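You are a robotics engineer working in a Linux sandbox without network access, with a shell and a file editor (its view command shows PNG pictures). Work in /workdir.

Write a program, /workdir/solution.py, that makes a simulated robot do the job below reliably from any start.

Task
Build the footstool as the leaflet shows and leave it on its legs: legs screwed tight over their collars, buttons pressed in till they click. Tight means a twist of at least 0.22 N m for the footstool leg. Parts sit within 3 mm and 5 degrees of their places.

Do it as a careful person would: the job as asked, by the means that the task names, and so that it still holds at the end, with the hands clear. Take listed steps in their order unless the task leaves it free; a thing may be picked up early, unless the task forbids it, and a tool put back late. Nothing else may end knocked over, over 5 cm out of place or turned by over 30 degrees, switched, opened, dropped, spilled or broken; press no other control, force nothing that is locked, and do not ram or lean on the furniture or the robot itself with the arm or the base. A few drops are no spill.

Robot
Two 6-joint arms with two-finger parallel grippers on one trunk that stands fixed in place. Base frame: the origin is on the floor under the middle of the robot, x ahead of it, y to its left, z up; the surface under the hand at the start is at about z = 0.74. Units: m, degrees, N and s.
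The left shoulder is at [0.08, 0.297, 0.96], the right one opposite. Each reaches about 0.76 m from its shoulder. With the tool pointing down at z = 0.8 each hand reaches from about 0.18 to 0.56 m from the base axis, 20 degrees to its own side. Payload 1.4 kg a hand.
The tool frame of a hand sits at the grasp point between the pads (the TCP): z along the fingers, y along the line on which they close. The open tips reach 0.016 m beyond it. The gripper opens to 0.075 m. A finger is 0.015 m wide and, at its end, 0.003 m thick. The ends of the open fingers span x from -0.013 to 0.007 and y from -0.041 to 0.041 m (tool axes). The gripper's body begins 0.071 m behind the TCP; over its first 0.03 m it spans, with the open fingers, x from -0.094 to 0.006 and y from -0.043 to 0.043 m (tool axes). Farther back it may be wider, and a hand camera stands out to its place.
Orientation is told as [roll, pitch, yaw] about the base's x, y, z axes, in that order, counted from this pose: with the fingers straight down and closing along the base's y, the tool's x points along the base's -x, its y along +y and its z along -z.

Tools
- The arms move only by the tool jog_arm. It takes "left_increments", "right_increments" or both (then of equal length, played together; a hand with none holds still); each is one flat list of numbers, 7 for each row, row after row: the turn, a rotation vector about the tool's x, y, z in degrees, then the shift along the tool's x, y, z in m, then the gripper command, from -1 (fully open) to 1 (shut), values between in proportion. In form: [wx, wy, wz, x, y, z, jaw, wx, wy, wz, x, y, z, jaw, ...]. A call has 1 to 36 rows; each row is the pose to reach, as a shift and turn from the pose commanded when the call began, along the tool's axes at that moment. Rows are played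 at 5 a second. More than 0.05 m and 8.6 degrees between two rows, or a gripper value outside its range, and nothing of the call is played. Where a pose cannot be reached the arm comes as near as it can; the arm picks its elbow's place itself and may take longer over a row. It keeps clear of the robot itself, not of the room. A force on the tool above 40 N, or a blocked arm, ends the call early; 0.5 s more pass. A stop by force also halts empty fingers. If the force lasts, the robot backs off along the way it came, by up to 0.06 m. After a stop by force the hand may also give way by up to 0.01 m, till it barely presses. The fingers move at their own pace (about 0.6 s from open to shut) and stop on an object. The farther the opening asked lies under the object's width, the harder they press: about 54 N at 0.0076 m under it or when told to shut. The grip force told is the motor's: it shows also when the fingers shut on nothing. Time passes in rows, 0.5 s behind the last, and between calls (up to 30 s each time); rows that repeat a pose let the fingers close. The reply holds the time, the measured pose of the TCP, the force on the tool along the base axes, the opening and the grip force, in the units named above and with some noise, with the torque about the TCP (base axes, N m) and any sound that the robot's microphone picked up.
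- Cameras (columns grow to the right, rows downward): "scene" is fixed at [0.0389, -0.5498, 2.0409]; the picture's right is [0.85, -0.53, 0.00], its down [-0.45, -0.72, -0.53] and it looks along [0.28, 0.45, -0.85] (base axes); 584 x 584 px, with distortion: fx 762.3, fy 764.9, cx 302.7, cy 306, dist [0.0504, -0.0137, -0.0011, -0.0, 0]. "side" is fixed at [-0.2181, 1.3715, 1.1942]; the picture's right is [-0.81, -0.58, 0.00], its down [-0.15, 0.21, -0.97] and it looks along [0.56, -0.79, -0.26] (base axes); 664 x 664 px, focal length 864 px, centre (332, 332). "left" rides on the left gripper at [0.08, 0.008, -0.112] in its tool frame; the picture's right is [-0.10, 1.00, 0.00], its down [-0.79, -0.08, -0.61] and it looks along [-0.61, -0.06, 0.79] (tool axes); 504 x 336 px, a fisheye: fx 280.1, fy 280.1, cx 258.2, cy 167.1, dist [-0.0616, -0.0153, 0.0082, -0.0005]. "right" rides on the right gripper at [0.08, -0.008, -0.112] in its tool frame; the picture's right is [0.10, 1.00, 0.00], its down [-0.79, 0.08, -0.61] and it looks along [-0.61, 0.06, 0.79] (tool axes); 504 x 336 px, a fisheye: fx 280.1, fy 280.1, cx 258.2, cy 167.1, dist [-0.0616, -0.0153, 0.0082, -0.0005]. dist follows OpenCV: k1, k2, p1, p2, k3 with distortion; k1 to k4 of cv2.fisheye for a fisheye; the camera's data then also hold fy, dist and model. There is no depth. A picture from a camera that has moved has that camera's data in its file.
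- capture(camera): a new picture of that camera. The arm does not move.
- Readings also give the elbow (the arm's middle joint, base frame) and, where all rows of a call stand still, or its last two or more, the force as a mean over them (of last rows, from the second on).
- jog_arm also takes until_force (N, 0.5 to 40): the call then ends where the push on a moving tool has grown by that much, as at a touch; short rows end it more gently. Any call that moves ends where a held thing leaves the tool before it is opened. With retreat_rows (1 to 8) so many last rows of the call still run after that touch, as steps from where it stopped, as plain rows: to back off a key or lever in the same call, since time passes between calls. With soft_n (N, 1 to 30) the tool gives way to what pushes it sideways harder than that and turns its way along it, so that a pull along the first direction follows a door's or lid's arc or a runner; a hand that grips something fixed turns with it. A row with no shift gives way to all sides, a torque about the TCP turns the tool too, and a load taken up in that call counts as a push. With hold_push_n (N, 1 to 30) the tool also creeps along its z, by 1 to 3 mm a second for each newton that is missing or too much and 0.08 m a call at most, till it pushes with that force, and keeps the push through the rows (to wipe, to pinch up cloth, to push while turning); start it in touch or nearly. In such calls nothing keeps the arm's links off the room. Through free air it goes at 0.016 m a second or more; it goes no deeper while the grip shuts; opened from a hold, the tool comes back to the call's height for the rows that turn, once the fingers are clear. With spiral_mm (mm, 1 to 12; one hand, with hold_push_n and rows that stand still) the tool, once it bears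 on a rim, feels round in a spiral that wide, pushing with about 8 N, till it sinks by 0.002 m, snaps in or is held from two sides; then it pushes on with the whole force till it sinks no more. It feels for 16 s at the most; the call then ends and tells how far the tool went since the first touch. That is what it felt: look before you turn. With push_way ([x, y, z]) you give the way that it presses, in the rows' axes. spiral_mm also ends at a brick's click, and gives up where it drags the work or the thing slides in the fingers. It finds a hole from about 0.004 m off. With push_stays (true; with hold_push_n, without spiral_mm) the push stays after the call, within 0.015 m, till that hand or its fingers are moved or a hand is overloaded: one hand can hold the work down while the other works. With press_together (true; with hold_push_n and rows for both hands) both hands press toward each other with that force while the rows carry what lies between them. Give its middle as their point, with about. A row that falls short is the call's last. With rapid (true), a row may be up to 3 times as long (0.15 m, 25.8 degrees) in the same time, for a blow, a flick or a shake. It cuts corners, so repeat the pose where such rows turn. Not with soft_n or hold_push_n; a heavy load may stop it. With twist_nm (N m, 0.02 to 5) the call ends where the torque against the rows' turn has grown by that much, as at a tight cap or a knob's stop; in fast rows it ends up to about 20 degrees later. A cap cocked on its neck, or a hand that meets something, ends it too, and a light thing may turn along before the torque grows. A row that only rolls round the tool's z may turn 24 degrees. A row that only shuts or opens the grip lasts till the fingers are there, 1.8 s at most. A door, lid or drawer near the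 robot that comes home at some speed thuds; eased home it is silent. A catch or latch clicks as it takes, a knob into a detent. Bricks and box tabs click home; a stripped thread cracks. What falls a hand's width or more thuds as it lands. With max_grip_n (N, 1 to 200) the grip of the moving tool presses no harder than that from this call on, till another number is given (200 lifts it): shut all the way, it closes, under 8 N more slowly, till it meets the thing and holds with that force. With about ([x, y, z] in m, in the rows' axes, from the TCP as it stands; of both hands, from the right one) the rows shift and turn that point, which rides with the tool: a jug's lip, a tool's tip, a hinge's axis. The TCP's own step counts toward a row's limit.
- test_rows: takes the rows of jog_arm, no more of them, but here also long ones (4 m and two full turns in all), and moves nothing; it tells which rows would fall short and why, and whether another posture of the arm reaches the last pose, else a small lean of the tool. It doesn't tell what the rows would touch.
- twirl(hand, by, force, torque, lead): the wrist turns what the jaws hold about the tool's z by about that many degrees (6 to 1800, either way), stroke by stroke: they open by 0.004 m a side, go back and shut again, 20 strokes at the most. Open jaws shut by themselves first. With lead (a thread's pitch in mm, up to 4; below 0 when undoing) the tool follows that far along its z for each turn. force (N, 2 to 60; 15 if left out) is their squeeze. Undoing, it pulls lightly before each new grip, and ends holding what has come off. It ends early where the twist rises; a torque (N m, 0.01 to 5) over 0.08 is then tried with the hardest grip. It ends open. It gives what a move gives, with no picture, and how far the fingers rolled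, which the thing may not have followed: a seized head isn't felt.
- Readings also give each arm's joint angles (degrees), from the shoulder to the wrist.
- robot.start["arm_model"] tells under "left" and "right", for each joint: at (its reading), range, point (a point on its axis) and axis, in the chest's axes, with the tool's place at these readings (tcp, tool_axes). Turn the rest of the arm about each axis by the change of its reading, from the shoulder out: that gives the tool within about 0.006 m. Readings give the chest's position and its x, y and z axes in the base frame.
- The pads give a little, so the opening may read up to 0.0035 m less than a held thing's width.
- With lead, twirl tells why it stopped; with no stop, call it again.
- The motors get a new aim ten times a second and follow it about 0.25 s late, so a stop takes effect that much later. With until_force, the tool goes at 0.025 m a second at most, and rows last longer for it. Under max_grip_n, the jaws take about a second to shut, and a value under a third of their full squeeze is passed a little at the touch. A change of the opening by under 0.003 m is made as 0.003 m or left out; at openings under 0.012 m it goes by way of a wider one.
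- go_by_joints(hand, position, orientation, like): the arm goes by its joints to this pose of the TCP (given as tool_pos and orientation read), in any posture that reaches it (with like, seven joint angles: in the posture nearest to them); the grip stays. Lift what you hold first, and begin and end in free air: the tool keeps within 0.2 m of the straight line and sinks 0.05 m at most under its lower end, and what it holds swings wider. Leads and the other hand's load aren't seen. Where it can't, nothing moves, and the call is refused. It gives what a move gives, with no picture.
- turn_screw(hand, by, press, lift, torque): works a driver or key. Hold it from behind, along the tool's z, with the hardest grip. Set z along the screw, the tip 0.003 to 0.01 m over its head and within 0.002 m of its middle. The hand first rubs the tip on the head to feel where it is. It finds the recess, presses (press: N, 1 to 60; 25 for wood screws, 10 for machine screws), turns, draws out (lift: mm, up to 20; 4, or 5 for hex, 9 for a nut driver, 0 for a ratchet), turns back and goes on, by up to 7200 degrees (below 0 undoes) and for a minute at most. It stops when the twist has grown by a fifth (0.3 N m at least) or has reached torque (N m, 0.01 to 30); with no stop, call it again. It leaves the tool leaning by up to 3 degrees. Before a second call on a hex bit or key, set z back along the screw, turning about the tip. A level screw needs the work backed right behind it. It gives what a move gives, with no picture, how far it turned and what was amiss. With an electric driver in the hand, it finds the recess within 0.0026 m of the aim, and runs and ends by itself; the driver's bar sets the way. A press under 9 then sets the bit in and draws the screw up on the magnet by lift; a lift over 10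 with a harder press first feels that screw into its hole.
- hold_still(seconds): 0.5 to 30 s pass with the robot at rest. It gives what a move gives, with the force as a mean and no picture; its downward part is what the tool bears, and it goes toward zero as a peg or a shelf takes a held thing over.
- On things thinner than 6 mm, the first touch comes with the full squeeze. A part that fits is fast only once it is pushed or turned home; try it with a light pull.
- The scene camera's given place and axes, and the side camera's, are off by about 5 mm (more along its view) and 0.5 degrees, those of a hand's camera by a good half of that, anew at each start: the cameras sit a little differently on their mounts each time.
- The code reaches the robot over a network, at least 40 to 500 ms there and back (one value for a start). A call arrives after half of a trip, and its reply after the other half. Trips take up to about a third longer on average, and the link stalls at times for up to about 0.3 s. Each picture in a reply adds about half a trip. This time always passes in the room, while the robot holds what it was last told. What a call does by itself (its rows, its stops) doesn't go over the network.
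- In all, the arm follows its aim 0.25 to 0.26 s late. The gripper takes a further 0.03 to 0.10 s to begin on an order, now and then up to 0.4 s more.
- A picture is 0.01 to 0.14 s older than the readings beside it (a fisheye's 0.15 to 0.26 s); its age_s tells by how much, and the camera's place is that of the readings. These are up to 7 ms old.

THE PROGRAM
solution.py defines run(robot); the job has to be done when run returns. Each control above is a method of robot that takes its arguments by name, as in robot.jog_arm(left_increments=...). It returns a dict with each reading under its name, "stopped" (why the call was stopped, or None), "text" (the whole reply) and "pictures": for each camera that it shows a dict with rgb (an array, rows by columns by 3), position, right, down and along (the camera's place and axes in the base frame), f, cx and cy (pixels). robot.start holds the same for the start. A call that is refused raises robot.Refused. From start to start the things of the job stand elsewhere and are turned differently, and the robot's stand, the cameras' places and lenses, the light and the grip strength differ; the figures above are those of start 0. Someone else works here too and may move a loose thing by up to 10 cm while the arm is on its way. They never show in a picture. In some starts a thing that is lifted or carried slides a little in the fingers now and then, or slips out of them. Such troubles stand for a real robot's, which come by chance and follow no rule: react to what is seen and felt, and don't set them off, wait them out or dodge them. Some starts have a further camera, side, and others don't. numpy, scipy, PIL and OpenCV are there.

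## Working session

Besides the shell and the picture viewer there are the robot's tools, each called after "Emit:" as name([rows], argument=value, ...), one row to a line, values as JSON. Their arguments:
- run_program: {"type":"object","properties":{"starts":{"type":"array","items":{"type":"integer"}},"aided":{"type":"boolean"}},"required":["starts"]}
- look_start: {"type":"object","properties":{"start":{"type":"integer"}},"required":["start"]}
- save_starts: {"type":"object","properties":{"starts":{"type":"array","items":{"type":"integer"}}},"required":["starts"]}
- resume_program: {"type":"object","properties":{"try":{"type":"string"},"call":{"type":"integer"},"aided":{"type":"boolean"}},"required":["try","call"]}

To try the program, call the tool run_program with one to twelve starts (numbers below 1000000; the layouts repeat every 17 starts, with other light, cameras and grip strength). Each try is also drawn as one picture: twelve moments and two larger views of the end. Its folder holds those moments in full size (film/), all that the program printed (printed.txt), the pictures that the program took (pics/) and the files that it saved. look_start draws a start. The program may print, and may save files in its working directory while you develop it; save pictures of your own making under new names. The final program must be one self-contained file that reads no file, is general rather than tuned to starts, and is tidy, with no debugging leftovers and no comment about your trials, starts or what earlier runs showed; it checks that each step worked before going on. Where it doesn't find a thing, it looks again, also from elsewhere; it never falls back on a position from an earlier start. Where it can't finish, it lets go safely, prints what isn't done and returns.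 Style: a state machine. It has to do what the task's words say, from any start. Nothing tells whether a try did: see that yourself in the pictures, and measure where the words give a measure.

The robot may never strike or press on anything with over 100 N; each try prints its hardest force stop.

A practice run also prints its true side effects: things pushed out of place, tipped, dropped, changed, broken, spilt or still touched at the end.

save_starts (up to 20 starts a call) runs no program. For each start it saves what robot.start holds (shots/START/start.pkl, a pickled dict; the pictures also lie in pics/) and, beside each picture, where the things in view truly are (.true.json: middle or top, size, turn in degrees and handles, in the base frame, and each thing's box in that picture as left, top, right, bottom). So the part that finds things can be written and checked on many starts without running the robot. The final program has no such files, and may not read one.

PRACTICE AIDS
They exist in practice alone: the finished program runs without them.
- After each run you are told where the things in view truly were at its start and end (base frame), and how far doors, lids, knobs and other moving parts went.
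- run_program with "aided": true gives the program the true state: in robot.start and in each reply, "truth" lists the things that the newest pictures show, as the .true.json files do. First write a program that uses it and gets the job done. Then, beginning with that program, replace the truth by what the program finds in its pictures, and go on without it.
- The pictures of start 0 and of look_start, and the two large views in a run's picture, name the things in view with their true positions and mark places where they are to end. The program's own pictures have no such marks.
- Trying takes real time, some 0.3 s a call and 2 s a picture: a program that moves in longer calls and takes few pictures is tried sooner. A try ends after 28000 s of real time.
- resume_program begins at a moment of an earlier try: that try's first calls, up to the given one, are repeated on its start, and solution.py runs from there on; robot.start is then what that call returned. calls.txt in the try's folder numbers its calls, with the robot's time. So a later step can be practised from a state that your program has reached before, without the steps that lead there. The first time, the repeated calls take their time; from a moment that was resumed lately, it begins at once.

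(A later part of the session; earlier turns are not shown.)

```bash
cd /workdir/dev/src; cat 30_world.py 35_search.py 40_arm.py
```

```text
# ---------------------------------------------------------------- what is known of the table

RESTING = np.r_[4 * MM, 4 * MM, 0.25 * MM, 0.12 * DEG, 0.12 * DEG, 3 * DEG]


class World:
    """The parts, where they are believed to be, and how sure that is."""

    def __init__(self, arms):
        self.arms, self.parts, self.belief = arms, [], Belief()
        self.table = None
        self.fixtures = [(PLATFORM, np.eye(4))]

    def enter(self, errors):
        """Start an arm's estimate: amid its room, the fingertips lie near where they are read."""
        self.belief.forget(errors, errors.spread)
        middle = np.array([0.42, 0.26 * SIDE[errors.side], 0.88])
        posture = inverse(errors.side, pose(middle)), np.zeros(6)
        H = self.belief.effects([(errors, errors.hand_effects(middle, *posture)[:3])])
        self.belief.update(H / (2 * MM), (middle - errors.hand(*posture)[:3, 3]) / (2 * MM))

    def add(self, shape, T, spread=RESTING):
        part = Part(shape, T)
        self.parts.append(part)
        self.belief.forget(part, spread)
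        return part

    def remove(self, part):
        gone = [part] + self.family(part)
        self.parts = [other for other in self.parts if other not in gone]
        self.belief.drop(gone)

    def doubt(self, part, spread):
        """The part may have shifted and turned by this much along the base's axes."""
        axes = np.kron(np.eye(2), part.base()[:3, :3])
        self.belief.blur(part, axes.T @ np.diag(spread ** 2) @ axes)

    def of(self, shape):
        return [part for part in self.parts if part.shape is shape]

    def missing(self, shape):
        return KIT[shape] - len(self.of(shape))

    def bodies(self, *but):
        return [(part.shape, part.pose) for part in self.parts if part not in but]

    def family(self, item):
        """The parts that a hand or a part bears, and those that they bear."""
        borne = [part for part in self.parts if part.bearer is item]
        return borne + [more for part in borne for more in self.family(part)]

    def put(self, part, bearer, T, spread):
        """From now on the part is at this pose, give or take, and goes along with its bearer."""
        part.bearer = bearer
        part.local = inv(part.base()) @ T
        self.belief.forget(part, np.zeros(6))
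        self.doubt(part, spread)

    def effects(self, item, point):
        """How the values of the belief move a part or a hand, as a twist about a point."""
        if item is None:
            return []
        if isinstance(item, Arm):
            return [(item.errors, item.errors.hand_effects(point, item.q, item.slack, item.load_torques()))]
        own = lever(point - item.place) @ np.kron(np.eye(2), item.base()[:3, :3])
        return [(item, own)] + self.effects(item.bearer, point)

    def seen_from(self, view, part):
        own = (view.arm.errors, -lever(part.place - view.pose[:3, 3]) @ view.effects)
        return self.belief.effects([own] + self.effects(part, part.place))

    def observe(self, view):
        """Correct the belief by a picture, and note in the view which parts it shows and which it should."""
        self.belief.enter_posture(view)
        view.traces = {}  # DEV
        for part in sorted(self.parts, key=lambda part: (part.bearer in self.arms, ORDER.index(part.shape))):
            self.match(view, part)

    def find_again(self, view, part, guesses, spread):
        """Look for a part at each of these poses, give or take. Tells whether it is at one of them."""
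        others, best = self.bodies(part, *self.family(part)) + self.fixtures, None
        for T in guesses:
            trace = Trace(view, part.shape, T, others)
            if trace.share > 0.3 and trace.fit(np.diag(spread ** 2)) and trace.match > (best.match if best else 0.7):
                best = trace
        if best:
            self.put(part, part.bearer, moved(best.start, best.twist), spread)
        return bool(best) and self.match(view, part)

    def match(self, view, part):
        """Correct the belief by one part's outline, if the picture shows it about where it is expected."""
        view.locate()
        distance = norm(part.place - view.pose[:3, 3]) - part.shape.radius
        if distance > 0.55:
            return False
        large = part.shape.radius > 0.1
        trace = Trace(view, part.shape, part.pose, self.bodies(part) + self.fixtures)
        if trace.contour.sum() < 8 or trace.share < 0.3 and not large:
            return False
        H = self.seen_from(view, part)
        spread = H @ self.belief.P @ H.T
        view.traces[part] = trace  # DEV
        trace.ok = False  # DEV
        if trace.fit(2 * spread):
            S = trace.rows @ spread @ trace.rows.T + np.eye(6)
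            trace.surprise = trace.misfit @ np.linalg.solve(S, trace.misfit)
            if trace.surprise < 60:
                self.belief.update(trace.rows @ H, trace.misfit)
                view.locate()
                part.misses = 0
                view.seen.add(part)
                view.missed.discard(part)
                trace.ok = True  # DEV
                return True
        view.missed.add(part)
        part.misses += bool(trace.share > (0.3 if large else 0.7) and distance < 0.36 and trace.bare > 0.4)
        return False


ORDER = (FRAME, RACK, SLAT, PAD, LEG, BUTTON, COLLAR)


# ---------------------------------------------------------------- finding things

CELL = 0.003
CHART = grid(0.08 + CELL * np.arange(312), -0.75 + CELL * np.arange(600), [TABLE]).reshape(312, 600, 3)
ASKEW = np.r_[[4 * MM] * 3, [12 * DEG] * 3]
KIT = {FRAME: 1, PAD: 1, RACK: 1, LEG: 4, SLAT: 2, BUTTON: 8, COLLAR: 4}


class Lie:
    """A way for a part to lie on the table, with the levels at which its cross-sections are looked for."""

    def __init__(self, shape, tilt, height, levels, headings=(0,), spread=RESTING):
        self.shape, self.levels, self.spread = shape, levels, spread
        self.poses = pose(height * Z, rz(np.array(headings) * DEG) @ ry(tilt * DEG))

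    def stencil(self, T, level):
        """Weights that are high where a colour fills the cross-section and not what surrounds it."""
        half = int((self.shape.radius + 0.012) / CELL)
        steps = CELL * np.arange(-half, half + 1)
        inside = self.shape.distance(carry(inv(T), grid(steps, steps, [level]))) < -0.5 * MM
        inside = np.uint8(inside.reshape(len(steps), -1))
        around = cv2.dilate(inside, disc(9)) - cv2.dilate(inside, disc(3))
        return np.float32(inside / inside.sum() - around / around.sum())


HALF_TURN, FULL_TURN = np.arange(0, 180, 5), np.arange(0, 360, 10)
LIES = (Lie(FRAME, 180, FRAME_HALF, [0.02], HALF_TURN),
        Lie(PAD, 0, 0.0305, [0.045], HALF_TURN, RESTING * [1, 1, 3, 1, 1, 1]),
        Lie(RACK, 0, 0.009, [0.014], HALF_TURN),
        Lie(SLAT, 0, 0.0055, [0.008], HALF_TURN),
        Lie(LEG, 0, 0.065, [0.012, 0.06, 0.12]),
        Lie(LEG, 93.3, 0.0162, [0.016], FULL_TURN, RESTING * [1, 1, 2, 4, 4, 2]),
        Lie(COLLAR, 0, 0.004, [0.006]),
        Lie(BUTTON, 0, 0.018, [0.018]),
        Lie(BUTTON, 0, 0.026, [0.026]),
        Lie(BUTTON, 45, 0.0135, [0.0135], np.arange(0, 360, 45), RESTING * [1, 1, 3, 12, 12, 6]),
        Lie(BUTTON, 180, 0.004, [0.004], spread=RESTING * [1, 1, 3, 30, 30, 1]),
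        Lie(BUTTON, 0, 0.024, [0.024], spread=ASKEW))


def prism(outline, low, high):
    """An upright body on the convex hull of points on the table."""
    corners = cv2.convexHull(np.float32(outline[:, :2]))
    corners = np.pad(cv2.approxPolyDP(corners, 0.004, True)[:, 0], ((0, 0), (0, 1)))
    normals = cross(np.roll(corners, -1, 0) - corners, Z)
    return Solid(np.vstack([corners + low * Z, corners + high * Z]), np.vstack([normals, Z, -Z]))


def obstacle(solid):
    return Shape("obstacle", None, [solid], [np.zeros((0, 10))]), np.eye(4)


class Search:
    """Finds things by laying pictures over one another, as if seen from above."""

    def __init__(self, world, views):
        self.world, self.views = world, views

    def spread_out(self, level):
        """For each view, the pixels of the chart's cells at a level, and how well it sees them."""
        coarse = cv2.resize(CHART, None, fx=0.25, fy=0.25) + level * Z
        for view in self.views:
            data = np.dstack([view.project(coarse), norm(coarse - view.pose[:3, 3])])
            data = cv2.resize(np.float32(data), None, fx=4, fy=4)
            pixels, distance = data[..., :2], data[..., 2]
            yield view, pixels, view.free(pixels) * (distance < 0.65) * (0.3 / distance) ** 2

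    def covered(self, view, but):
        """The pixels that known parts account for."""
        mask = np.zeros_like(view.gripper)
        for part in set(self.world.parts) - set(but):
            for solid in part.shape.solids:
                corners = carry(part.pose, solid.corners)
                pixels = view.project((corners + corners[:, None]).reshape(-1, 3) / 2 if len(corners) < 9 else corners)
                if view.inside(pixels, -80).any():
                    cv2.fillConvexPoly(mask, cv2.convexHull(np.int32(pixels.round())), 1)
        return cv2.dilate(mask, disc(5))

    def layer(self, colour, level, covered):
        total, weights = 0.02, 0.1
        for view, pixels, weight in self.spread_out(level):
            weight = weight * (sample(covered[view], pixels, cv2.INTER_NEAREST) == 0)
            total = total + weight * (view.shows("warm", pixels) + view.shows(colour, pixels)) / 2
            weights = weights + weight
        return np.float32(total / weights)

    def bare_table(self):
        votes = sum((weight > 0) * view.shows("table", pixels) for view, pixels, weight in self.spread_out(0))
        bare = cv2.morphologyEx(np.uint8(votes > 0.9), cv2.MORPH_OPEN, disc(5))
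        _, labels, stats, _ = cv2.connectedComponentsWithStats(bare)
        return bare, labels == 1 + stats[1:, cv2.CC_STAT_AREA].argmax()

    def find_table(self):
        self.world.table = prism(CHART[self.bare_table()[1]], 0, 2)

    def find_fixtures(self):
        """Whatever else covers a good piece of the table, like the leaflet, is kept clear of."""
        cells = CHART.reshape(-1, 3)
        unknown = (self.bare_table()[0].ravel() == 0) & (self.world.table.distance(cells) < 0)
        for shape, T in self.world.bodies():
            unknown[unknown] = shape.distance(carry(inv(T), cells[unknown])) > 0.02
        unknown = cv2.morphologyEx(np.uint8(unknown.reshape(CHART.shape[:2])), cv2.MORPH_OPEN, np.ones((19, 19)))
        count, labels = cv2.connectedComponents(unknown)
        for label in range(1, count):
            solid = prism(CHART[labels == label], TABLE - 0.05, TABLE + 0.3)
            if all(solid.distance(part.place) > 0 for part in self.world.parts):
                self.world.fixtures.append(obstacle(solid))

    def confirm(self, shape, T, spread):
        """Fit a part that is thought to lie here to the views that show it best. Gives its match and pose."""
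        others = self.world.bodies()
        ranks = []
        for view in self.views:
            distance = norm(T[:3, 3] - view.pose[:3, 3])
            if distance < 0.6 + shape.radius and view.inside(view.project(T[:3, 3]), -1000 * shape.radius):
                share = Trace(view, shape, T, others).share
                ranks += [(share / distance, view)] * int(share > 0.3)
        P, own, matches = np.diag(spread ** 2), np.diag(np.repeat([1.0 * MM, 0.3 * DEG], 3) ** 2), []
        for _, view in sorted(ranks, key=lambda rank: -rank[0])[:4]:
            trace = Trace(view, shape, T, others)
            if trace.fit(P + own):
                H = trace.rows
                S = H @ (P + own) @ H.T + np.eye(6)
                gain = np.linalg.solve(S, H @ P).T
                T, P = moved(T, gain @ trace.misfit), P - gain @ H @ P
                trace.match -= 0.005 * trace.misfit @ np.linalg.solve(S, trace.misfit)
            matches.append(trace.match)
        return (sum(matches) + 0.15) / (len(matches) + 0.3), T

    def is_free(self, shape, T):
        """Whether a part could be here: on the table, and not within something else."""
        bodies = self.world.bodies() + self.world.fixtures
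        return (self.world.table.distance(T[:3, 3]) < 0
                and all(other.distance(carry(inv(at), T[:3, 3])) > (7 * MM if other is shape else -MM)
                        for other, at in bodies))

    def spots(self, lie, covered):
        """The poses in which a part may lie this way, by the colours alone, a few for each spot."""
        shape = lie.shape
        layers = [self.layer(shape.colour, level, covered) for level in lie.levels]
        merit, which = np.zeros(CHART.shape[:2]), np.zeros(CHART.shape[:2], int)
        for i, T in enumerate([pose(lie.poses[0, :3, 3])] if shape is BUTTON else lie.poses):
            fill = np.mean([cv2.filter2D(layer, -1, lie.stencil(T, level))
                            for layer, level in zip(layers, lie.levels)], 0)
            merit, which = np.maximum(merit, fill), np.where(fill > merit, i, which)
        for _ in range(self.world.missing(shape) + 8):
            cell = np.unravel_index(merit.argmax(), merit.shape)
            if merit[cell] > 0.22:
                yield shifted(lie.poses if shape is BUTTON else lie.poses[[which[cell]]], CHART[cell])
            cv2.circle(merit, (int(cell[1]), int(cell[0])), int(min(0.03, shape.radius) / CELL), 0, -1)

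    def find(self, *shapes, least=0.68):
        """Enter the parts of these shapes that are missing from the world and show in the views."""
        found, fits = [], []

        def take(match, lie, T):
            if match > least and self.world.missing(lie.shape) and self.is_free(lie.shape, T):
                print("  find", lie.shape.name, "tilt %d" % (lean(T) / DEG), T[:3, 3] / MM, "match %.2f" % match)  # DEV
                found.append(self.world.add(lie.shape, T, lie.spread))

        for shape in filter(self.world.missing, shapes):
            covered = {view: self.covered(view, self.world.of(COLLAR) * (shape is BUTTON)) for view in self.views}
            for lie in (lie for lie in LIES if lie.shape is shape and self.world.missing(shape)):
                for guesses in self.spots(lie, covered):
                    if self.world.missing(shape) and self.is_free(shape, guesses[0]):
                        match, T = max((self.confirm(shape, T, lie.spread) for T in guesses), key=lambda fit: fit[0])
                        fits.append((match - 0.04 * (lie.spread is not RESTING), lie, T))
                        if fits[-1][0] > 0.85:
                            take(*fits.pop())
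        for fit in sorted(fits, key=lambda fit: -fit[0]):
            take(*fit)
        return found

    def find_all(self):
        return [part for shapes in ((FRAME, PAD, RACK), (LEG, SLAT), (BUTTON, COLLAR), (LEG, COLLAR, BUTTON))
                for part in self.find(*shapes)]


# ---------------------------------------------------------------- moving an arm

STIFFNESS = np.array([80.0, 80.0, 80.0, 10.0, 10.0, 10.0])
FRICTION = np.array([0.25, 1.1, 1.0, 0.62, 0.58, 0.64]) * DEG
SAG = np.array([0, 0, -0.2, 0.05, 0, 0.1]) * DEG
NIP = np.array([0, 0, -0.009])


class Arm:
    """One arm. Postures are true joint angles; the aims sent allow for errors, friction and load."""

    def __init__(self, robot, side):
        self.robot, self.side = robot, side
        self.heard = []
        self.read(robot.start)
        self.aim, self.jaw = self.q.copy(), OPEN
        self.in_step = False
        self.slack, self.way = np.zeros(6), np.zeros(6)
        self.sag, self.friction = SAG.copy(), FRICTION.copy()
        self.burden, self.burden_at = np.zeros(3), NIP
        self.held = None
        self.greys = []
        picture = robot.start["pictures"].get(side) or robot.capture(camera=side)["pictures"][side]
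        u, _, vt = np.linalg.svd(np.array([picture["right"], picture["down"], picture["along"]]).T)
        self.errors = Errors(side, inv(forward(side, self.q)) @ pose(picture["position"], u @ vt))

    def read(self, reply):
        side, sign = self.side, SIDE[self.side]
        j = reply[side + "_joint angles"]
        q = np.array([-sign * j[0], j[1], j[3] - 90, j[4] - 90, sign * (j[5] - 90), sign * j[6]]) * DEG
        told = pose(reply[side + "_tool_pos"],
                    Rotation.from_euler("xyz", reply[side + "_orientation"], degrees=True).as_matrix())
        weights = np.repeat([5.0, 0.75], 3)
        A = jacobian(side, q) * weights[:, None]
        self.q = q + np.linalg.solve(A.T @ A + np.eye(6), A.T @ (gap(forward(side, q), told) * weights))
        self.opening = reply[side + "_grip_width"]
        self.force = np.array(reply[side + "_contact_force"])
        self.torque = np.array(reply[side + "_ft_torque"])
        self.reply = reply
        if reply.get("heard"):
            self.heard.append(str(reply["heard"]))
            print("HEARD", reply["heard"])  # DEV

    def load_torques(self, q=None):
        """What the outer force that the hand is meant to bear puts on the joints."""
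        q = self.q if q is None else q
        if not self.burden.any():
            return np.zeros(6)
        q = q + self.errors.values[Errors.ZERO]
        return self.burden @ jacobian(self.side, q, carry(forward(self.side, q), self.burden_at))[:3]

    @property
    def posture(self):
        return self.errors.joints(self.q, self.slack, self.load_torques())

    @property
    def pose(self):
        return self.hand_at(self.posture)

    def hand_at(self, posture):
        return self.errors.stand() @ forward(self.side, posture)

    def reach(self, T):
        return inverse(self.side, inv(self.errors.stand()) @ T)

    def room(self, posture):
        return joint_room(posture - self.errors.values[Errors.ZERO])

    def look(self):
        return View(self.robot.capture(camera=self.side)["pictures"][self.side], self)

    def send(self, aims, jaws, **options):
        """Play joint aims as rows, split where they are too far apart."""
        self.regain_step()
        rows, last, length = [], self.aim, 3 if options.get("rapid") else 1
        for aim, jaw in zip(np.clip(aims, JOINT_LOW, JOINT_HIGH), jaws):
            step = gap(forward(self.side, last), forward(self.side, aim))
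            count = int(max(norm(step[:3]) / 0.047, norm(step[3:]) / (8 * DEG)) / length) + 1
            rows += [(q, jaw) for q in np.linspace(last, aim, count + 1)[1:]]
            last = aim
        while rows:
            back, numbers = inv(forward(self.side, self.aim)), []
            while rows and len(numbers) < 36 * 7:
                self.aim, self.jaw = rows.pop(0)
                step = back @ forward(self.side, self.aim)
                numbers += [*(rotvec(step[:3, :3]) * TOOL_AXES / DEG), *(step[:3, 3] * TOOL_AXES),
                            np.clip(1 - 2 * self.jaw / OPEN, -1, 1)]
            self.read(self.robot.jog_arm(**{self.side + "_increments": [float(v) for v in numbers]}, **options))
            if self.reply["stopped"] or "out of reach" in self.reply["text"]:
                print("STOP", [l for l in self.reply["text"].split("\n") if not l.startswith(("left_", "right_", "chest"))], self.q / DEG, self.aim / DEG, self.force)  # DEV
                self.lose_step()
                if "torque grew" in str(self.reply["stopped"]):
                    return
                raise Trouble(f"the {self.side} arm was stopped: {self.reply['stopped'] or 'out of reach'}")

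    def lose_step(self):
        self.aim, self.in_step = self.q + self.sag, False

    def regain_step(self):
        """After a call that ended at an aim of the robot's own choosing, set a known one."""
        if not self.in_step:
            aim = np.clip(self.q + self.sag, JOINT_LOW + DEG, JOINT_HIGH - DEG)
            T = forward(self.side, aim)
            self.read(self.robot.go_by_joints(
                hand=self.side, position=T[:3, 3].tolist(), like=self.reply[self.side + "_joint angles"],
                orientation=Rotation.from_matrix(T[:3, :3]).as_euler("xyz", degrees=True).tolist()))
            self.aim, self.in_step = aim, True

    def follow(self, postures, rest=2, jaw=None, burden=None, free=True, **options):
        """Go through postures, a row each. In free air, learn how far each joint trails its aim."""
        jaws = np.broadcast_to(self.jaw if jaw is None else jaw, len(postures))
        burdens = np.linspace(self.burden, self.burden if burden is None else burden, len(postures) + 1)
        start = last = self.q
        aims, way = [], np.zeros(6)
        idle = self.aim + self.load_torques() / STIFFNESS - self.q - self.sag
        idle = np.clip(idle, -0.8 * self.friction, 0.8 * self.friction)
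        for posture, self.burden in zip(postures, burdens[1:]):
            load = self.load_torques(posture - self.errors.values[Errors.ZERO])
            q = self.errors.readings(posture, self.slack, load)
            moving = np.abs(q - last) > 0.03 * DEG
            way, last = np.where(moving, np.sign(q - last), way), np.where(moving, q, last)
            aims.append(q + self.sag + np.where(way, way * self.friction, idle) - load / STIFFNESS)
        self.send(aims + aims[-1:] * rest, [*jaws] + [jaws[-1]] * rest, **options)
        went = self.q - start
        far = np.abs(last - start) > 0.5 * DEG
        self.slack = np.where(far, way, np.clip(self.slack + went / (0.1 * DEG), -1, 1))
        if free and rest:
            short = np.clip(last - self.q, -DEG, DEG) * np.abs(way)
            turned = (way * self.way < 0) & ~far
            share = np.where(turned, 0.4, 0.1)
            self.friction = np.clip(self.friction + share * short * way, 0.4 * FRICTION, 1.6 * FRICTION)
            self.sag = np.clip(self.sag + (0.95 - share) * short, -3 * DEG, 3 * DEG)
        self.way = np.where(way != 0, way, self.way)

    def line(self, start, end, step):
        way = gap(start, end)
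        count = int(max(norm(way[:3]), 0.2 * norm(way[3:])) / step) + 1
        postures = self.reach(np.array([moved(start, way * (i + 1) / count) for i in range(count)]))
        if self.room(postures).min() < 0:
            raise Trouble(f"the {self.side} arm cannot reach {np.round(end[:3, 3], 3)}")
        return postures

    def glide(self, T, step=0.012, **options):
        self.follow(self.line(self.pose, T, step), **options)

    def miss(self, T, point=NIP):
        return carry(T, point) - carry(self.pose, point)

    def settle(self, T, within=2.5 * MM, point=NIP):
        for _ in range(3):
            if norm(self.miss(T, point)) > within:
                self.glide(T)

    def wrist_turn(self, point, way):
        """The turn of the wrist's joints that shifts a point of the hand this way, seen from above."""
        posture = self.posture
        J = jacobian(self.side, posture, carry(forward(self.side, posture), point))[:2] * [0, 0, 0, 1, 1, 0]
        return way[..., :2] @ np.linalg.solve(J @ J.T + 0.03 ** 2 * np.eye(2), J)

    def nudge(self, point, goal, within=0.5 * MM):
        """Bring a point of the hand over a goal by the wrist alone, whose joints move most finely."""
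        for _ in range(5):
            way = goal - carry(self.pose, point)
            print("  nudge", way / MM)  # DEV
            if norm(way[:2]) < within:
                break
            self.follow([self.posture + self.wrist_turn(point, 0.85 * way)])

    def grip(self, opening, **options):
        """Move the fingers alone."""
        self.jaw = opening
        row = [0.0] * 6 + [float(np.clip(1 - 2 * opening / OPEN, -1, 1))]
        self.read(self.robot.jog_arm(**{self.side + "_increments": row}, **options))
        if self.reply["stopped"]:
            self.lose_step()

    def swing(self, *postures, pace=1.0, **options):
        """Go by the joints through these postures, starting and ending gently."""
        corners = [self.posture, *postures]
        path = np.vstack([np.linspace(a, b, 12) for a, b in zip(corners, corners[1:])])
        T = forward(self.side, path)
        turns = norm(rotvec(T[1:, :3, :3] @ T[:-1, :3, :3].transpose(0, 2, 1)))
        rows = np.max([norm(np.diff(T[:, :3, 3], axis=0)) / 0.04, turns / (6.8 * DEG),
                       np.abs(np.diff(path, axis=0)).max(1) / (12 * DEG)], 0)
        rows = np.r_[0, np.cumsum(rows / pace + 1e-9)]
        count = int(rows[-1]) + 2
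        steps = np.minimum(1, np.minimum(np.arange(count) + 1.2, np.arange(count)[::-1] + 0.8) / 2)
        at = np.cumsum(steps) / steps.sum() * rows[-1]
        self.follow(np.array([np.interp(at, rows, joint) for joint in path.T]).T, **options)
```

```bash
cd /workdir/dev/src; cat 50_plan.py 55_scout.py
```

```text
# ---------------------------------------------------------------- keeping clear

# Balls that fill the robot's parts, in mm: x, y, z, radius. A finger's y counts from its inner face.
FINGER_BALLS = np.array([
    [-5.5, 1.7, -14.4, 1.7], [0, 1.7, -14.4, 1.7], [5.5, 1.7, -14.4, 1.7], [-5, 2.5, -4, 2.5], [3, 2.5, -4, 2.5],
    [11, 2.5, -4, 2.5], [-4, 3.3, 5, 3.3], [7, 3.3, 5, 3.3], [18, 3.3, 5, 3.3], [-3, 4.5, 16, 4.5],
    [11, 4.5, 16, 4.5], [25, 4.5, 16, 4.5], [0, 7, 29, 7], [15, 7, 29, 7], [30, 7, 29, 7],
    [3, 10, 44, 10], [21, 10, 44, 10], [40, 10, 46, 10], [4, 13, 61, 13], [27, 13, 62, 13],
    [50, 13, 63, 13], [70, 10, 66, 10], [87, 7, 69, 7]]) * MM
HAND_BALLS = np.vstack([
    np.c_[grid([8, 44, 80], [-30, 0, 30], [86]), np.full(9, 17)],
    [[44, 0, 120, 38], [44, 0, 166, 42], [-5, 0, 128, 12], [-28, 0, 126, 10], [-50, 0, 124, 10],
     [-70, 0, 122, 12], [-87, 8, 120, 19], [-87, -8, 120, 19]]]) * MM
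LINK_BALLS = (
    (1, np.array([[0, 0, z, 50] for z in (70, 135, 200, 264)]) * MM),
    (2, np.array([[x, 0, 60, 42] for x in (20, 65, 110, 155, 200, 245)]) * MM),
    (3, np.array([[62, 0, -74, 40], [40, 0, -30, 35]]) * MM))
PLATFORM = Shape("platform", None, [block([-0.3, 0.172], both(0.45), [0.8, 0.92])], [np.zeros((0, 10))])
FAR = 0.06


def arm_balls(arm, postures, opening):
    """Middles of the balls that fill the arm, for each posture, and their radii; fingers first."""
    T, places, _, links = chain(arm.side, postures)
    finger = FINGER_BALLS + [0, opening / 2, 0, 0]
    groups = [(T[:, :3, :3], T[:, :3, 3], np.vstack([finger, finger * [1, -1, 1, 1], HAND_BALLS]))]
    groups += [(links[:, j], places[:, j], balls) for j, balls in LINK_BALLS]
    middles = [balls[:, :3] @ R.transpose(0, 2, 1) + p[:, None] for R, p, balls in groups]
    return carry(arm.errors.stand(), np.hstack(middles)), np.concatenate([g[2][:, 3] for g in groups])


def room_around(middles, radii, bodies):
    """For each set of balls, how near it comes to any of the bodies; FAR at most."""
    room = np.full(middles.shape[:2], FAR)
    radii = np.broadcast_to(radii, room.shape)
    low, high = middles.min(1) - radii.max() - FAR, middles.max(1) + radii.max() + FAR
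    for shape, T in bodies:
        corners = carry(T, shape.corners)
        least, most = corners.min(0), corners.max(0)
        sets = np.flatnonzero(np.all((low < most) & (high > least), 1))
        if len(sets):
            apart = np.maximum(least - middles[sets], middles[sets] - most).max(-1) - radii[sets]
            i, j = np.nonzero(apart < room[sets])
            i = sets[i]
            room[i, j] = np.minimum(room[i, j], shape.distance(carry(inv(T), middles[i, j])) - radii[i, j])
    return room.min(1)


def ways_off(arm, T):
    """Straight ways by which a hand may leave a pose, the more natural ones first."""
    inward, ahead, back = unit((ROOT[arm.side] - T[:3, 3]) * [1, 1, 0]), T[:3, 0], T[:3, 2]
    return unit(np.array([Z, Z + back, back, Z + inward, back - ahead, back + ahead, 0.2 * Z - ahead]))


class Space:
    """The room that one arm has, with everything else standing still."""

    def __init__(self, world, arm, but=(), alone=False):
        self.arm, self.other = arm, None
        self.bodies = world.bodies(*but, *world.family(arm)) + world.fixtures
        if not alone:
            other = next(a for a in world.arms if a is not arm)
            self.other = arm_balls(other, other.posture[None], other.opening)
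        self.load = np.vstack([np.zeros((0, 3))] + [carry(inv(arm.pose) @ part.pose, part.shape.skin)
                                                    for part in world.family(arm)])

    def room(self, postures, opening, load=True):
        """How near the arm, and what it carries, comes to anything in each posture."""
        reached = self.arm.room(postures) > 1.5 * DEG
        room = np.full(len(postures), -1.0)
        if reached.any():
            middles, radii = arm_balls(self.arm, postures[reached], opening)
            if load and len(self.load):
                T = self.arm.hand_at(postures[reached])
                middles = np.hstack([middles, self.load @ T[:, :3, :3].transpose(0, 2, 1) + T[:, None, :3, 3]])
                radii = np.r_[radii, np.zeros(len(self.load))]
            apart = middles[..., 2] - TABLE
            if self.other:
                between = cdist(middles.reshape(-1, 3), self.other[0][0]) - self.other[1] - 0.015
                apart = np.minimum(apart, between.min(1).reshape(apart.shape))
            room[reached] = np.minimum(room_around(middles, radii, self.bodies), (apart - radii).min(1))
        return room

    def way_off(self, T, by, opening):
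        """The pose this far from a given one whose straight way leaves the most room."""
        ways = by * ways_off(self.arm, T)
        rooms = [self.room(self.arm.reach(shifted(T, np.linspace(0.2, 1, 5)[:, None] * way)), opening) for way in ways]
        best = np.argmax([room.min() + 0.2 * room.mean() - 0.7 * MM * i for i, room in enumerate(rooms)])
        if rooms[best].min() > -1:
            return shifted(T, ways[best])
        return self.way_off(T, by / 2, opening) if by > 0.015 else T

    def passable(self, a, b, opening, ends):
        """Whether the way by the joints keeps its distance; less is asked near the route's ends."""
        postures = np.linspace(a, b, int(np.abs(b - a) @ [0.5, 0.4, 0.3, 0.2, 0.15, 0.1] / 0.02) + 3)
        places = forward(self.arm.side, postures)[:, :3, 3]
        asked = np.min([np.minimum(0.022, room - 3 * MM + 0.15 * norm(places - place))
                        for place, room in ends], 0)
        return np.all(self.room(postures, opening) >= asked)

    def route(self, goal, opening):
        """Postures that lead to the goal without touching anything."""
        arm, start = self.arm, self.arm.posture
        zero = arm.errors.values[Errors.ZERO]
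        start = np.clip(start, JOINT_LOW + zero + 4 * DEG, JOINT_HIGH + zero - 2 * DEG)
        pair = np.array([start, goal])
        ends = list(zip(forward(arm.side, pair)[:, :3, 3], self.room(pair, opening)))
        if self.passable(start, goal, opening, ends):
            return [goal]
        dice = np.random.default_rng(0)
        nodes = start + dice.choice([0, 0, 0.25, 0.5, 0.75, 1, 1], (500, 1)) * (goal - start)
        nodes += dice.uniform(0.1, 1, (500, 1)) * dice.normal([0, -12, -15, 0, 0, 0], [20, 20, 20, 25, 10, 20], (500, 6)) * DEG
        leads = np.vstack([arm.reach(shifted(T, by * ways_off(arm, T)))
                           for T in arm.hand_at(pair) for by in (0.04, 0.08)])
        nodes = np.vstack([pair, leads[self.room(leads, opening) > 0], nodes[self.room(nodes, opening) > 0.026][:120]])
        places = forward(arm.side, nodes)[:, :3, 3] * [1, 1, 1.6]
        lengths = cdist(places, places) + 0.12 * cdist(nodes, nodes) + 0.03
        tested = set()
        for _ in range(500):
            before = dijkstra(lengths, indices=0, return_predecessors=True)[1]
            way = [1]
            while way[0] > 0:
                way.insert(0, before[way[0]])
            if way[0] < 0:
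                break
            for a, b in zip(way, way[1:]):
                if (a, b) not in tested and not self.passable(nodes[a], nodes[b], opening, ends):
                    lengths[a, b] = lengths[b, a] = 0
                    break
                tested.add((a, b))
            else:
                return list(nodes[way[1:]])
        raise Trouble(f"the {arm.side} arm finds no free way")


# ---------------------------------------------------------------- looking around

# Hand poses from which the whole table is seen: x, y, z, roll, pitch, yaw.
LOOKOUTS = {
    "right": [(0.32, -0.12, 0.97, 0, 0, 15), (0.42, -0.02, 0.95, -10, -5, 80), (0.5, -0.16, 0.96, 8, -25, 15),
              (0.42, -0.1, 0.96, 14, 5, -65), (0.4, -0.33, 0.97, 6, -3, -90), (0.25, -0.35, 0.98, 5, 8, 0),
              (0.42, -0.45, 0.96, -12, 5, 75), (0.49, -0.27, 0.95, -22, 0, 90)],
    "left": [(0.32, 0.08, 0.97, 0, 0, -25), (0.4, 0, 0.95, 8, 0, -85), (0.49, 0.1, 0.96, -8, -25, -35),
             (0.41, 0.36, 0.98, 12, 8, -95), (0.25, 0.33, 0.98, -5, 8, -5), (0.43, 0.16, 0.96, -14, 5, 70),
             (0.4, 0.46, 0.98, -8, -5, 85), (0.28, 0.58, 0.98, 12, 0, 10)]}
PARKED = {side: np.array([70 * sign, -10, 22, -20, 0, 0]) * DEG for side, sign in SIDE.items()}
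ALL_ROUND = rz(np.arange(0, 360, 15) * DEG)
NUDGED = np.r_[MM, MM, 0, 0, 0, 0.5 * DEG]
SLID = np.r_[[MM] * 3, [2 * DEG] * 3]


def lookouts(arm):
    return [pose(row[:3], Rotation.from_euler("xyz", row[3:], degrees=True).as_matrix())
            for row in LOOKOUTS[arm.side]]


def stiff(arm, T):
    """A cost for hand poses near the joints' limits; infinite out of reach."""
    room = arm.room(arm.reach(T))
    return np.where(room > 1.6 * DEG, np.exp(-np.abs(room) / (10 * DEG)) + 6 * ramp(room, 6 * DEG, 0), np.inf)


class Scout:
    """Moves the hands about and keeps the world up to date with what their cameras show."""

    def __init__(self, robot):
        self.arms = [Arm(robot, side) for side in LOOKOUTS]
        self.world = World(self.arms)
        self.dice = np.random.default_rng(0)
        self.last_known = []

    def survey(self):
        """Look over the table from well above it; learn the arms' errors and find the parts."""
        world, views = self.world, []
        self.arms[1].swing(PARKED[self.arms[1].side], jaw=OPEN)
        for arm in self.arms:
            own = []
            for T in lookouts(arm):
                arm.swing(inverse(arm.side, T), jaw=OPEN)
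                own.append(arm.look())
            arm.swing(PARKED[arm.side])
            find_mount(arm, own)
            world.enter(arm.errors)
            views += own
        calibrate(world.belief, views)
        search = Search(world, views)
        search.find_table()
        for shapes in ((FRAME, RACK), (FRAME, RACK, PAD, SLAT, LEG)):
            search.find(*shapes, least=0.62)
            for view in views:
                world.observe(view)
        search.find_fixtures()
        search.find_all()

    def look(self, arm, *wanted):
        """Take a picture. Tells whether it shows the wanted parts, if need be a little off their places."""
        world = self.world
        self.view = arm.look()
        before = keep_view(self, arm)  # DEV
        for holder in self.arms:
            if holder.held:
                world.doubt(holder.held, 0.25 * SLID)
        world.observe(self.view)
        for part in wanted:
            if part in self.view.missed:
                world.doubt(part, 5 * (NUDGED if part.bearer is None else SLID))
                world.match(self.view, part)
        log_view(self, arm, before)  # DEV
        return self.view.seen.issuperset(wanted)

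    def park(self, arm):
        if norm(arm.posture - PARKED[arm.side]) > 12 * DEG:
            self.go(arm, PARKED[arm.side])

    def go(self, arm, posture, opening=None, **options):
        if arm.room(posture) <= 1.5 * DEG:
            raise Trouble(f"the {arm.side} arm cannot reach its goal")
        route = Space(self.world, arm).route(posture, max(arm.opening, opening or 0))
        arm.swing(*route, jaw=opening, **options)

    def travel(self, arm, T, opening=None, **options):
        """Take a hand to a pose by a free way; the other arm, if idle, gets out of the way first."""
        for other in self.arms:
            if other is not arm and not other.held:
                self.park(other)
        self.go(arm, arm.reach(T), opening, **options)

    def rise(self, arm, by):
        arm.glide(Space(self.world, arm).way_off(arm.pose, by, arm.opening))

    def vantage(self, point, distance, earlier=()):
        """A hand and a free pose from which its camera sees a point, unlike the earlier poses."""
        R = np.vstack([ALL_ROUND @ ry(pitch * DEG) for pitch in (10, -10, -30, -45, -60)])
        T = pose(point + distance * R[:, :, 2], R)
        costs = 1.5 * lean(T) ** 2 + 0.2 * self.dice.random(len(T))
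        for other in earlier:
            costs += 2 * ramp(norm((T - other) @ [-0.08, 0, 0.112, 1]), 0.16, 0)
        options = []
        for arm in (arm for arm in self.arms if not arm.held):
            postures = arm.reach(T)
            free = Space(self.world, arm, alone=not any(a.held for a in self.arms)).room(postures, OPEN) > 0.03
            total = np.where(free, costs + stiff(arm, T) + 0.25 * norm(postures - arm.posture), np.inf)
            options.append((total.min(), arm, T[total.argmin()]))
        cost, arm, T = min(options, key=lambda option: option[0])
        if not np.isfinite(cost):
            raise Trouble(f"no hand can look at {np.round(point, 2)}")
        return arm, T

    def lose(self, part):
        print("lost sight of the", part)
        self.last_known.append(part.place * [1, 1, 0] + TABLE * Z)
        self.world.remove(part)

    def search_poses(self):
        """Where to look from: round the places where things were lost, then over the whole table."""
        for point in self.last_known[::-1]:
            earlier = []
            for _ in range(3):
                arm, T = self.vantage(point, 0.22, earlier)
                earlier.append(T)
                yield arm, T
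        for arm in self.arms:
            for T in lookouts(arm):
                T = moved(T, self.dice.normal(0, 1, 6) * [0.02, 0.03, 0, 0.05, 0.05, 0.1])
                if Space(self.world, arm, alone=True).room(arm.reach(T[None]), OPEN)[0] > 0.03:
                    yield arm, T

    def search(self, *shapes):
        """Look until no part of these shapes is missing, or there is nowhere left to look from."""
        views = []
        for arm, T in self.search_poses():
            self.travel(arm, T, OPEN)
            self.look(arm)
            views.append(self.view)
            if len(views) > 1:
                Search(self.world, views[-5:]).find_all()
            if not any(map(self.world.missing, shapes)):
                break
        self.last_known = []
```

```bash
cd /workdir/dev/src; cat 60_handle.py
```

```text
# ---------------------------------------------------------------- taking hold and letting go

class Grasps:
    """Ways to hold a part: hand poses in its frame, a row for each way, a column for each like turn of it."""

    def __init__(self, turns, opening, squeeze, mass, lift, centre=np.zeros(3)):
        self.turns, self.opening, self.squeeze = pose(R=turns), opening, squeeze
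        self.weight, self.lift, self.centre = -9.81 * mass * Z, lift, centre
        self.poses = np.zeros((0, len(turns), 4, 4))
        self.widths = self.costs = self.fitting_costs = np.zeros(0)

    def add(self, T, width, cost=0.0, fitting_cost=0.0):
        self.poses = np.vstack([self.poses, [self.turns @ T]])
        self.widths, self.costs = np.r_[self.widths, width], np.r_[self.costs, cost]
        self.fitting_costs = np.r_[self.fitting_costs, fitting_cost]

    def nip(self, width, level, pitches, by_tips=True, at=np.eye(4), cost=0.0, fitting_cost=0.0):
        """Nip at a level, or with the fingers' lowest corner on it, tilted about the closing line."""
        for pitch in np.array(pitches) * DEG:
            rise = by_tips * 0.007 * (np.cos(pitch) + abs(np.sin(pitch)))
            self.add(at @ pose((level + rise) * Z - ry(pitch) @ NIP, ry(pitch)), width,
                     cost + pitch ** 2 + max(pitch, 0), fitting_cost + 4 * ramp(abs(pitch), 28 * DEG, 55 * DEG))
        return self


def rail_grasps():
    """The stool is held across the middle of a long rail, from either face."""
    grasps = Grasps(END_FOR_END, 0.058, 200, 1.0, 0.045, -0.028 * Z)
    for roll, level, pitches in ((np.pi, -0.0108, (0, -8, -16, -24)), (0, -0.016, PITCHES)):
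        for R in END_FOR_END:
            grasps.nip(0.04, level, pitches, at=pose(0.08 * Y, rx(roll) @ R))
    return grasps


def edge_grasps(depth, asides):
    """The pad is held by an edge, with one finger slid this deep into the gap that its dowels leave."""
    grasps = Grasps(END_FOR_END, OPEN, 200, 0.5, depth + 0.03)
    for edge_ in (pose(-0.1495 * X), pose(-0.11 * Y, rz(np.pi / 2))):
        for aside, slant, roll in grid(asides, np.arange(-45, 46, 15), both(90)):
            R = ry(-72 * DEG) @ rx(slant * DEG) @ rz(roll * DEG)
            tips = grid(both(0.007), [-0.0405 * np.sign(roll)], [-0.016]) @ R.T
            place = [depth, aside, -0.0295] - np.r_[tips[:, :2].mean(0), tips[:, 2].min()]
            grasps.add(edge_ @ pose(place, R), 0.05, (slant / 40) ** 2 + 0.7 * (edge_[0, 3] < 0))
    return grasps


END_FOR_END = rz(np.array([0, np.pi]))
PITCHES = (40, 30, 20, 10, 0, -10, -20, -28, -35, -40, -44, -48, -52)
GRASPS = {
    COLLAR: Grasps(ALL_ROUND, 0.056, 30, 0.05, 0.035).nip(0.042, -0.0027, PITCHES),
    BUTTON: Grasps(ALL_ROUND, 0.04, 25, 0.005, 0.035).nip(0.026, -0.005, PITCHES + (-56,)),
    LEG: Grasps(ALL_ROUND, 0.047, 200, 0.07, 0.05).nip(0.032, 0.003, PITCHES, False)
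    .nip(0.028, 0.04, (0, -20, -40, -52, -60, -68, -75), False, cost=0.3, fitting_cost=np.inf)
    .nip(0.027, 0.05, (-80, -86), False, cost=1, fitting_cost=np.inf)
    .nip(0.027, 0.05, (-86,), False, pose(-0.004 * X), cost=3, fitting_cost=np.inf),
    SLAT: Grasps(END_FOR_END, 0.054, 200, 0.04, 0.04).nip(0.04, -0.004, PITCHES),
    FRAME: rail_grasps(),
    PAD: edge_grasps(0.021, [0])}
IN_HAND = np.r_[1.5 * MM, 0.7 * MM, 1.5 * MM, 1.2 * DEG, 3 * DEG, 1.2 * DEG]
RELAY_COST = 1.5


def way_back(T):
    """A grasp is come at from above, or from the side if one finger lies over the other."""
    return np.where(np.abs(T[..., 2, 1:2]) > 0.7, unit(T[..., :3, 2] * [1, 1, 0]), Z)


def cramped(space, T, grasps):
    """A cost for hand poses near the joints' limits or other things on the way there; infinite if barred."""
    arm, flat = space.arm, T.reshape(-1, 4, 4)
    stages = [shifted(flat, 4 * MM * Z + off * way_back(flat)) for off in (0, grasps.lift - 4 * MM)]
    costs = sum(stiff(arm, stage) for stage in stages)
    for stage in stages:
        some = np.isfinite(costs)
        room = space.room(arm.reach(stage[some]), grasps.opening, load=False)
        costs[some] += np.where(room > 1.5 * MM, 4 * ramp(room, 5 * MM, 0), np.inf)
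    return costs.reshape(T.shape[:-2])


class Move(NamedTuple):
    """A part is taken by a hand with a grasp; if it has to be passed on, it is put down at a stop."""
    cost: float
    part: Part = None
    arm: Arm = None
    grasp: np.ndarray = None
    width: float = None
    stop: np.ndarray = None


def cheapest(moves):
    return min(moves, key=lambda move: move.cost, default=Move(np.inf))


class Handler(Scout):
    """Picks parts up, passes them from hand to hand by way of the table, and puts them in place."""

    def holds(self, part, T):
        """For each arm, the cost of each grasp of the part, were it at this pose."""
        grasps = GRASPS[part.shape]
        return {arm: grasps.costs[:, None] / 2
                + cramped(Space(self.world, arm, [part], alone=True), T @ grasps.poses, grasps)
                for arm in self.arms}

    def link(self, part, start, end):
        """The best move between two poses, given the costs of the grasps at each."""
        moves, grasps = [], GRASPS[part.shape]
        for arm in self.arms:
            costs = start[arm] + end[arm].min(1)[:, None]
            costs = costs + part.mishaps * self.dice.uniform(0.5, 1.5, costs.shape)
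            best = np.unravel_index(costs.argmin(), costs.shape)
            moves.append(Move(costs[best], part, arm, grasps.poses[best], grasps.widths[best[0]]))
        return cheapest(moves)

    def free_spots(self, part, arms, shunned=()):
        """Poses in which the part could stand on the table, the roomiest and handiest for these arms first."""
        world = self.world
        spots = CHART[::5, ::5].reshape(-1, 3) + 0.008 * Z
        spots = spots[world.table.distance(spots) < -0.035]
        size = norm(part.shape.corners[:, :2]).max()
        costs = 0.5 * norm(spots - part.place) + ramp(world.table.distance(spots), -0.09, -0.035)
        for shape, T in [*world.bodies(part), *world.fixtures, *shunned]:
            height = carry(T, shape.corners)[:, 2].max() - TABLE
            room = prism(carry(T, shape.corners), 0, 2).distance(spots) - size
            costs += np.where(room > 0.016, 1.5 * ramp(room, 0.045 + 0.4 * min(height, 0.15), 0.01), np.inf)
        for arm in arms:
            out = norm((spots - ROOT[arm.side])[:, :2])
            costs += np.where(out < 0.67, 3 * ramp(out, 0.42, 0.67) ** 2 + 2 * ramp(out, 0.28, 0.18), np.inf)
        for _ in range(30):
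            if not np.isfinite(costs.min()):
                return
            spot = spots[costs.argmin()]
            costs[norm(spots - spot) < 0.04] = np.inf
            yield pose([*spot[:2], TABLE - part.shape.corners[:, 2].min()], rz(heading(part.pose)))

    def plan(self, part, goal):
        """The next move that takes the part toward a pose, directly if that can be done."""
        start = self.holds(part, part.pose)
        end = {arm: costs + GRASPS[part.shape].fitting_costs[:, None] for arm, costs in self.holds(part, goal).items()}
        moves = [self.link(part, start, end)]
        giver, taker = (min(self.arms, key=lambda arm: costs[arm].min()) for costs in (start, end))
        if moves[0].cost > start[giver].min() + end[taker].min() + RELAY_COST + 1 + part.mishaps:
            for stop in self.free_spots(part, {giver, taker}):
                between = self.holds(part, stop)
                first, second = self.link(part, start, between), self.link(part, between, end)
                if np.isfinite(first.cost + second.cost):
                    moves.append(first._replace(cost=first.cost + second.cost + RELAY_COST, stop=stop))
                if len(moves) > 3:
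                    break
        return cheapest(moves)

    def fetch(self, parts, goal):
        """Get one of these parts into a hand that can take it to the goal. Gives that arm."""
        for _ in range(4):
            parts = sorted(parts, key=lambda part: norm(part.place - goal[:3, 3]) + 0.2 * part.mishaps)
            move = Move(np.inf)
            for part in parts:
                move = cheapest([move, self.plan(part, goal)])
                if move.cost < 7:
                    break
            if not np.isfinite(move.cost):
                self.make_room(parts[0])
                continue
            print("fetch", move.part, move.arm.side, "cost %.1f" % move.cost, "pitch %.0f" % (lean(move.grasp) / DEG), move.stop is not None and move.stop[:3, 3])  # DEV
            self.pick(move)
            if move.stop is None:
                return move.arm
            self.put_down(move.arm, move.stop)
            parts = [move.part]
        raise Trouble(f"no hand can bring the {parts[0]} to its place")

    def make_room(self, part):
        """Move the nearest loose neighbour away from a part that the fingers cannot get at."""
        part.mishaps += 1
        loose = [other for other in self.world.parts
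                 if other is not part and other.bearer is None and other.shape.radius < 0.1]
        for other in sorted(loose, key=lambda other: norm((other.place - part.place)[:2]) - other.shape.radius):
            if norm(other.place - part.place) < 0.2 and self.put_aside(other, [obstacle(cone(-1, 1, 0.1, 0.1, part.place))]):
                return
        raise Trouble(f"no hand can get at the {part}")

    def put_aside(self, part, shunned):
        """Move a part to a free spot outside the shunned bodies. Tells whether that could be done."""
        start = self.holds(part, part.pose)
        arm = min(self.arms, key=lambda arm: start[arm].min())
        if np.isfinite(start[arm].min()):
            for stop in self.free_spots(part, [arm], shunned):
                move = self.link(part, start, self.holds(part, stop))
                if np.isfinite(move.cost):
                    print("aside", move.part, move.arm.side, "cost %.1f" % move.cost, stop[:3, 3])  # DEV
                    self.pick(move)
                    self.put_down(move.arm, stop)
                    return True
        return False

    def pick(self, move):
        """Look at the part from close by, go to it, shut the fingers on it and lift it."""
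        world, arm, part, grasps = self.world, move.arm, move.part, GRASPS[move.part.shape]
        part.mishaps += 1
        back = way_back(part.pose @ move.grasp)
        self.travel(arm, shifted(part.pose @ move.grasp, grasps.lift * back + 0.012 * (1 - back[2]) * Z), grasps.opening)
        if not self.look(arm, part):
            self.lose(part)
            raise Trouble(f"the {part} is no longer there")
        T = part.pose @ move.grasp
        self.close_in(arm, T, (grasps.lift - 0.022) * back)
        arm.grip(0, max_grip_n=grasps.squeeze)
        print("grip", arm.opening, arm.reply[arm.side + "_grip_force"])  # DEV
        if abs(arm.opening + 1.5 * MM - move.width) > 4.5 * MM:
            world.doubt(part, 4 * NUDGED)
            raise Trouble(f"the fingers missed the {part}")
        aside = (inv(arm.pose) @ T)[1, 3] * arm.pose[:3, 1]
        world.put(part, arm, shifted(part.pose, -aside), np.zeros(6))
        world.belief.forget(part, IN_HAND)
        arm.held, arm.burden_at = part, carry(part.local, grasps.centre)
        arm.glide(shifted(arm.pose, 0.035 * Z), 0.012 / max(1, norm(grasps.weight) / 3), burden=grasps.weight)
        self.check_hold(arm)
        part.mishaps -= 1

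    def close_in(self, arm, T, off):
        """Take the open fingers to a grasp, taking aim once more this far short of it."""
        arm.glide(shifted(T, off))
        if off[2]:
            arm.nudge(NIP, carry(T, NIP), 1.5 * MM)
        else:
            arm.settle(shifted(T, off), 1.2 * MM)
        arm.glide(shifted(arm.pose, arm.miss(T) @ unit(off) * unit(off)), 0.008, free=False)
        if norm(arm.miss(T) @ T[:3, :3] * [1, 0.5, 1]) > 2 * MM:
            arm.glide(T, free=False)
        print("grasp miss", arm.miss(T) / MM)  # DEV

    def check_hold(self, arm, *bearer):
        """See how the part sits in the fingers, where it may have slid, and that its bearer-to-be is there."""
        part, world = arm.held, self.world
        for _ in range(2):
            self.look(arm, part, *bearer)
            if part in self.view.missed:
                swung = arm.pose @ pose(NIP, ry(np.array([0, -14, 14, -30, 30]) * DEG)) @ shifted(part.local, -NIP)
                sunk = np.arange(0, min(0.045, part.shape.radius), 0.008)
                world.find_again(self.view, part, np.vstack([shifted(swung, -by * Z) for by in sunk]), 3 * SLID)
                print("slid", part in self.view.seen, part.local[:3, 3] / MM, lean(part.pose) / DEG)  # DEV
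            if part not in self.view.missed and all(self.view.seen & {one, *world.family(one)} for one in bearer):
                return
        raise Trouble(f"the {part} or its place is not seen as expected")

    def best_turn(self, arm, T):
        """Of the poses in which the held part looks as at this one, the one that the hand reaches best."""
        part, grasps = arm.held, GRASPS[arm.held.shape]
        hands = T @ grasps.turns @ inv(part.local)
        costs = cramped(Space(self.world, arm, alone=True), hands, grasps)
        costs += 0.1 * np.nan_to_num(np.abs(arm.reach(hands) - arm.posture)[:, 5])
        if not np.isfinite(costs.min()):
            raise Trouble(f"as it sits in the hand, the {part} cannot be brought to {np.round(T[:3, 3], 3)}")
        return T @ grasps.turns[costs.argmin()]

    def put_down(self, arm, T):
        """Stand the held part on the table."""
        part, T = arm.held, self.best_turn(arm, T)
        self.travel(arm, shifted(T, 0.03 * Z) @ inv(part.local))
        self.look(arm, part)
        arm.glide(shifted(T, 0.008 * Z) @ inv(part.local))
        self.lower(arm, part.place[2] - T[2, 3] + MM)
        if part.place[2] - T[2, 3] > 1.5 * MM:
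            self.lower(arm, part.place[2] - T[2, 3] + MM)
        print("put down", (part.place - T[:3, 3]) / MM, "lean %.1f" % (lean(part.pose) / DEG))  # DEV
        self.release(arm, None, shifted(T, (part.place - T[:3, 3]) * [1, 1, 0]), RESTING)

    def hover(self, arm, bearer, seat, height):
        """Bring the held part's lowest point exactly over its seat, going by what the camera shows."""
        part = arm.held
        T = shifted(bearer.pose @ seat, height * Z) @ inv(part.local)
        arm.glide(T, 0.006)
        arm.settle(T, point=carry(part.local, part.shape.foot))
        self.check_hold(arm, bearer)
        print("in hand", part.local[:3, 3] / MM, "lean %.1f" % (lean(part.pose) / DEG))  # DEV
        arm.nudge(carry(part.local, part.shape.foot), carry(bearer.pose @ seat, part.shape.foot))

    def lower(self, arm, by):
        arm.glide(shifted(arm.pose, -by * Z), 0.003, free=False)

    def feel_in(self, arm, T, rim):
        """Bear lightly on the rim and rub across the hole till the part sinks. Tells whether it has."""
        part = arm.held
        goal = carry(T, part.shape.foot) + (rim - 6 * MM) * Z
        self.lower(arm, carry(part.pose, part.shape.foot)[2] - goal[2])
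        beyond, last = 0.0, np.zeros(3)
        for strokes_left in range(7)[::-1]:
            way = goal - carry(part.pose, part.shape.foot)
            print("  feel", -way / MM, arm.force)  # DEV
            beyond = min(beyond + 2.5 * MM, 0.011) if norm(way - last) < 1.5 * MM else 5 * MM
            if way[2] > -2.5 * MM or norm(way[:2]) > 0.012 or not strokes_left:
                return way[2] > -2.5 * MM and norm(way[:2]) < 5 * MM
            ahead, last = unit((way + self.dice.normal(0, 0.4 * MM, 3)) * [1, 1, 0]), way
            stroke = np.arange(0, norm(way[:2]) + beyond, 1.5 * MM)[:, None] * ahead + way * Z
            arm.follow(arm.reach(shifted(arm.pose, stroke)), free=False)

    def insert(self, arm, bearer, seat, rim, rest=0.0):
        """Lower the held part past a rim this high over its seat, down to where it comes to rest."""
        part = arm.held
        seat = inv(bearer.pose) @ self.best_turn(arm, bearer.pose @ seat)
        self.travel(arm, shifted(bearer.pose @ seat, (rim + 0.02) * Z) @ inv(part.local))
        self.check_hold(arm, bearer)
        for _ in range(4):
            self.hover(arm, bearer, seat, rim + 3.5 * MM)
            sunk = self.feel_in(arm, bearer.pose @ seat, rim)
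            self.world.doubt(self.world.of(FRAME)[0], 0.5 * NUDGED)
            if sunk:
                self.lower(arm, part.place[2] - (bearer.pose @ seat)[2, 3] - rest)
                print("lowered", gap(bearer.pose @ seat, part.pose) / U6, arm.force)  # DEV
                if part.place[2] - (bearer.pose @ seat)[2, 3] < rim - 4.5 * MM:
                    return shifted(bearer.pose @ seat, rest * Z)
            self.world.doubt(part, SLID)
            arm.glide(shifted(arm.pose, 0.01 * Z))
        raise Trouble(f"the {part} does not go in")

    def release(self, arm, bearer, T, spread):
        """Open the fingers and draw them off; the part stays at this pose, give or take."""
        part, arm.held = arm.held, None
        arm.follow([arm.posture], burden=np.zeros(3), free=False, rest=0)
        self.world.put(part, bearer, T, spread)
        arm.grip(arm.opening + 0.014)
        self.rise(arm, GRASPS[part.shape].lift)
        if not self.look(arm, part) or bearer and norm((part.place - T[:3, 3])[:2]) > 3.5 * MM:
            self.lose(part)
            raise Trouble(f"the {part} did not stay where it was put")
        print("released", gap(T, part.pose) / U6)  # DEV
```

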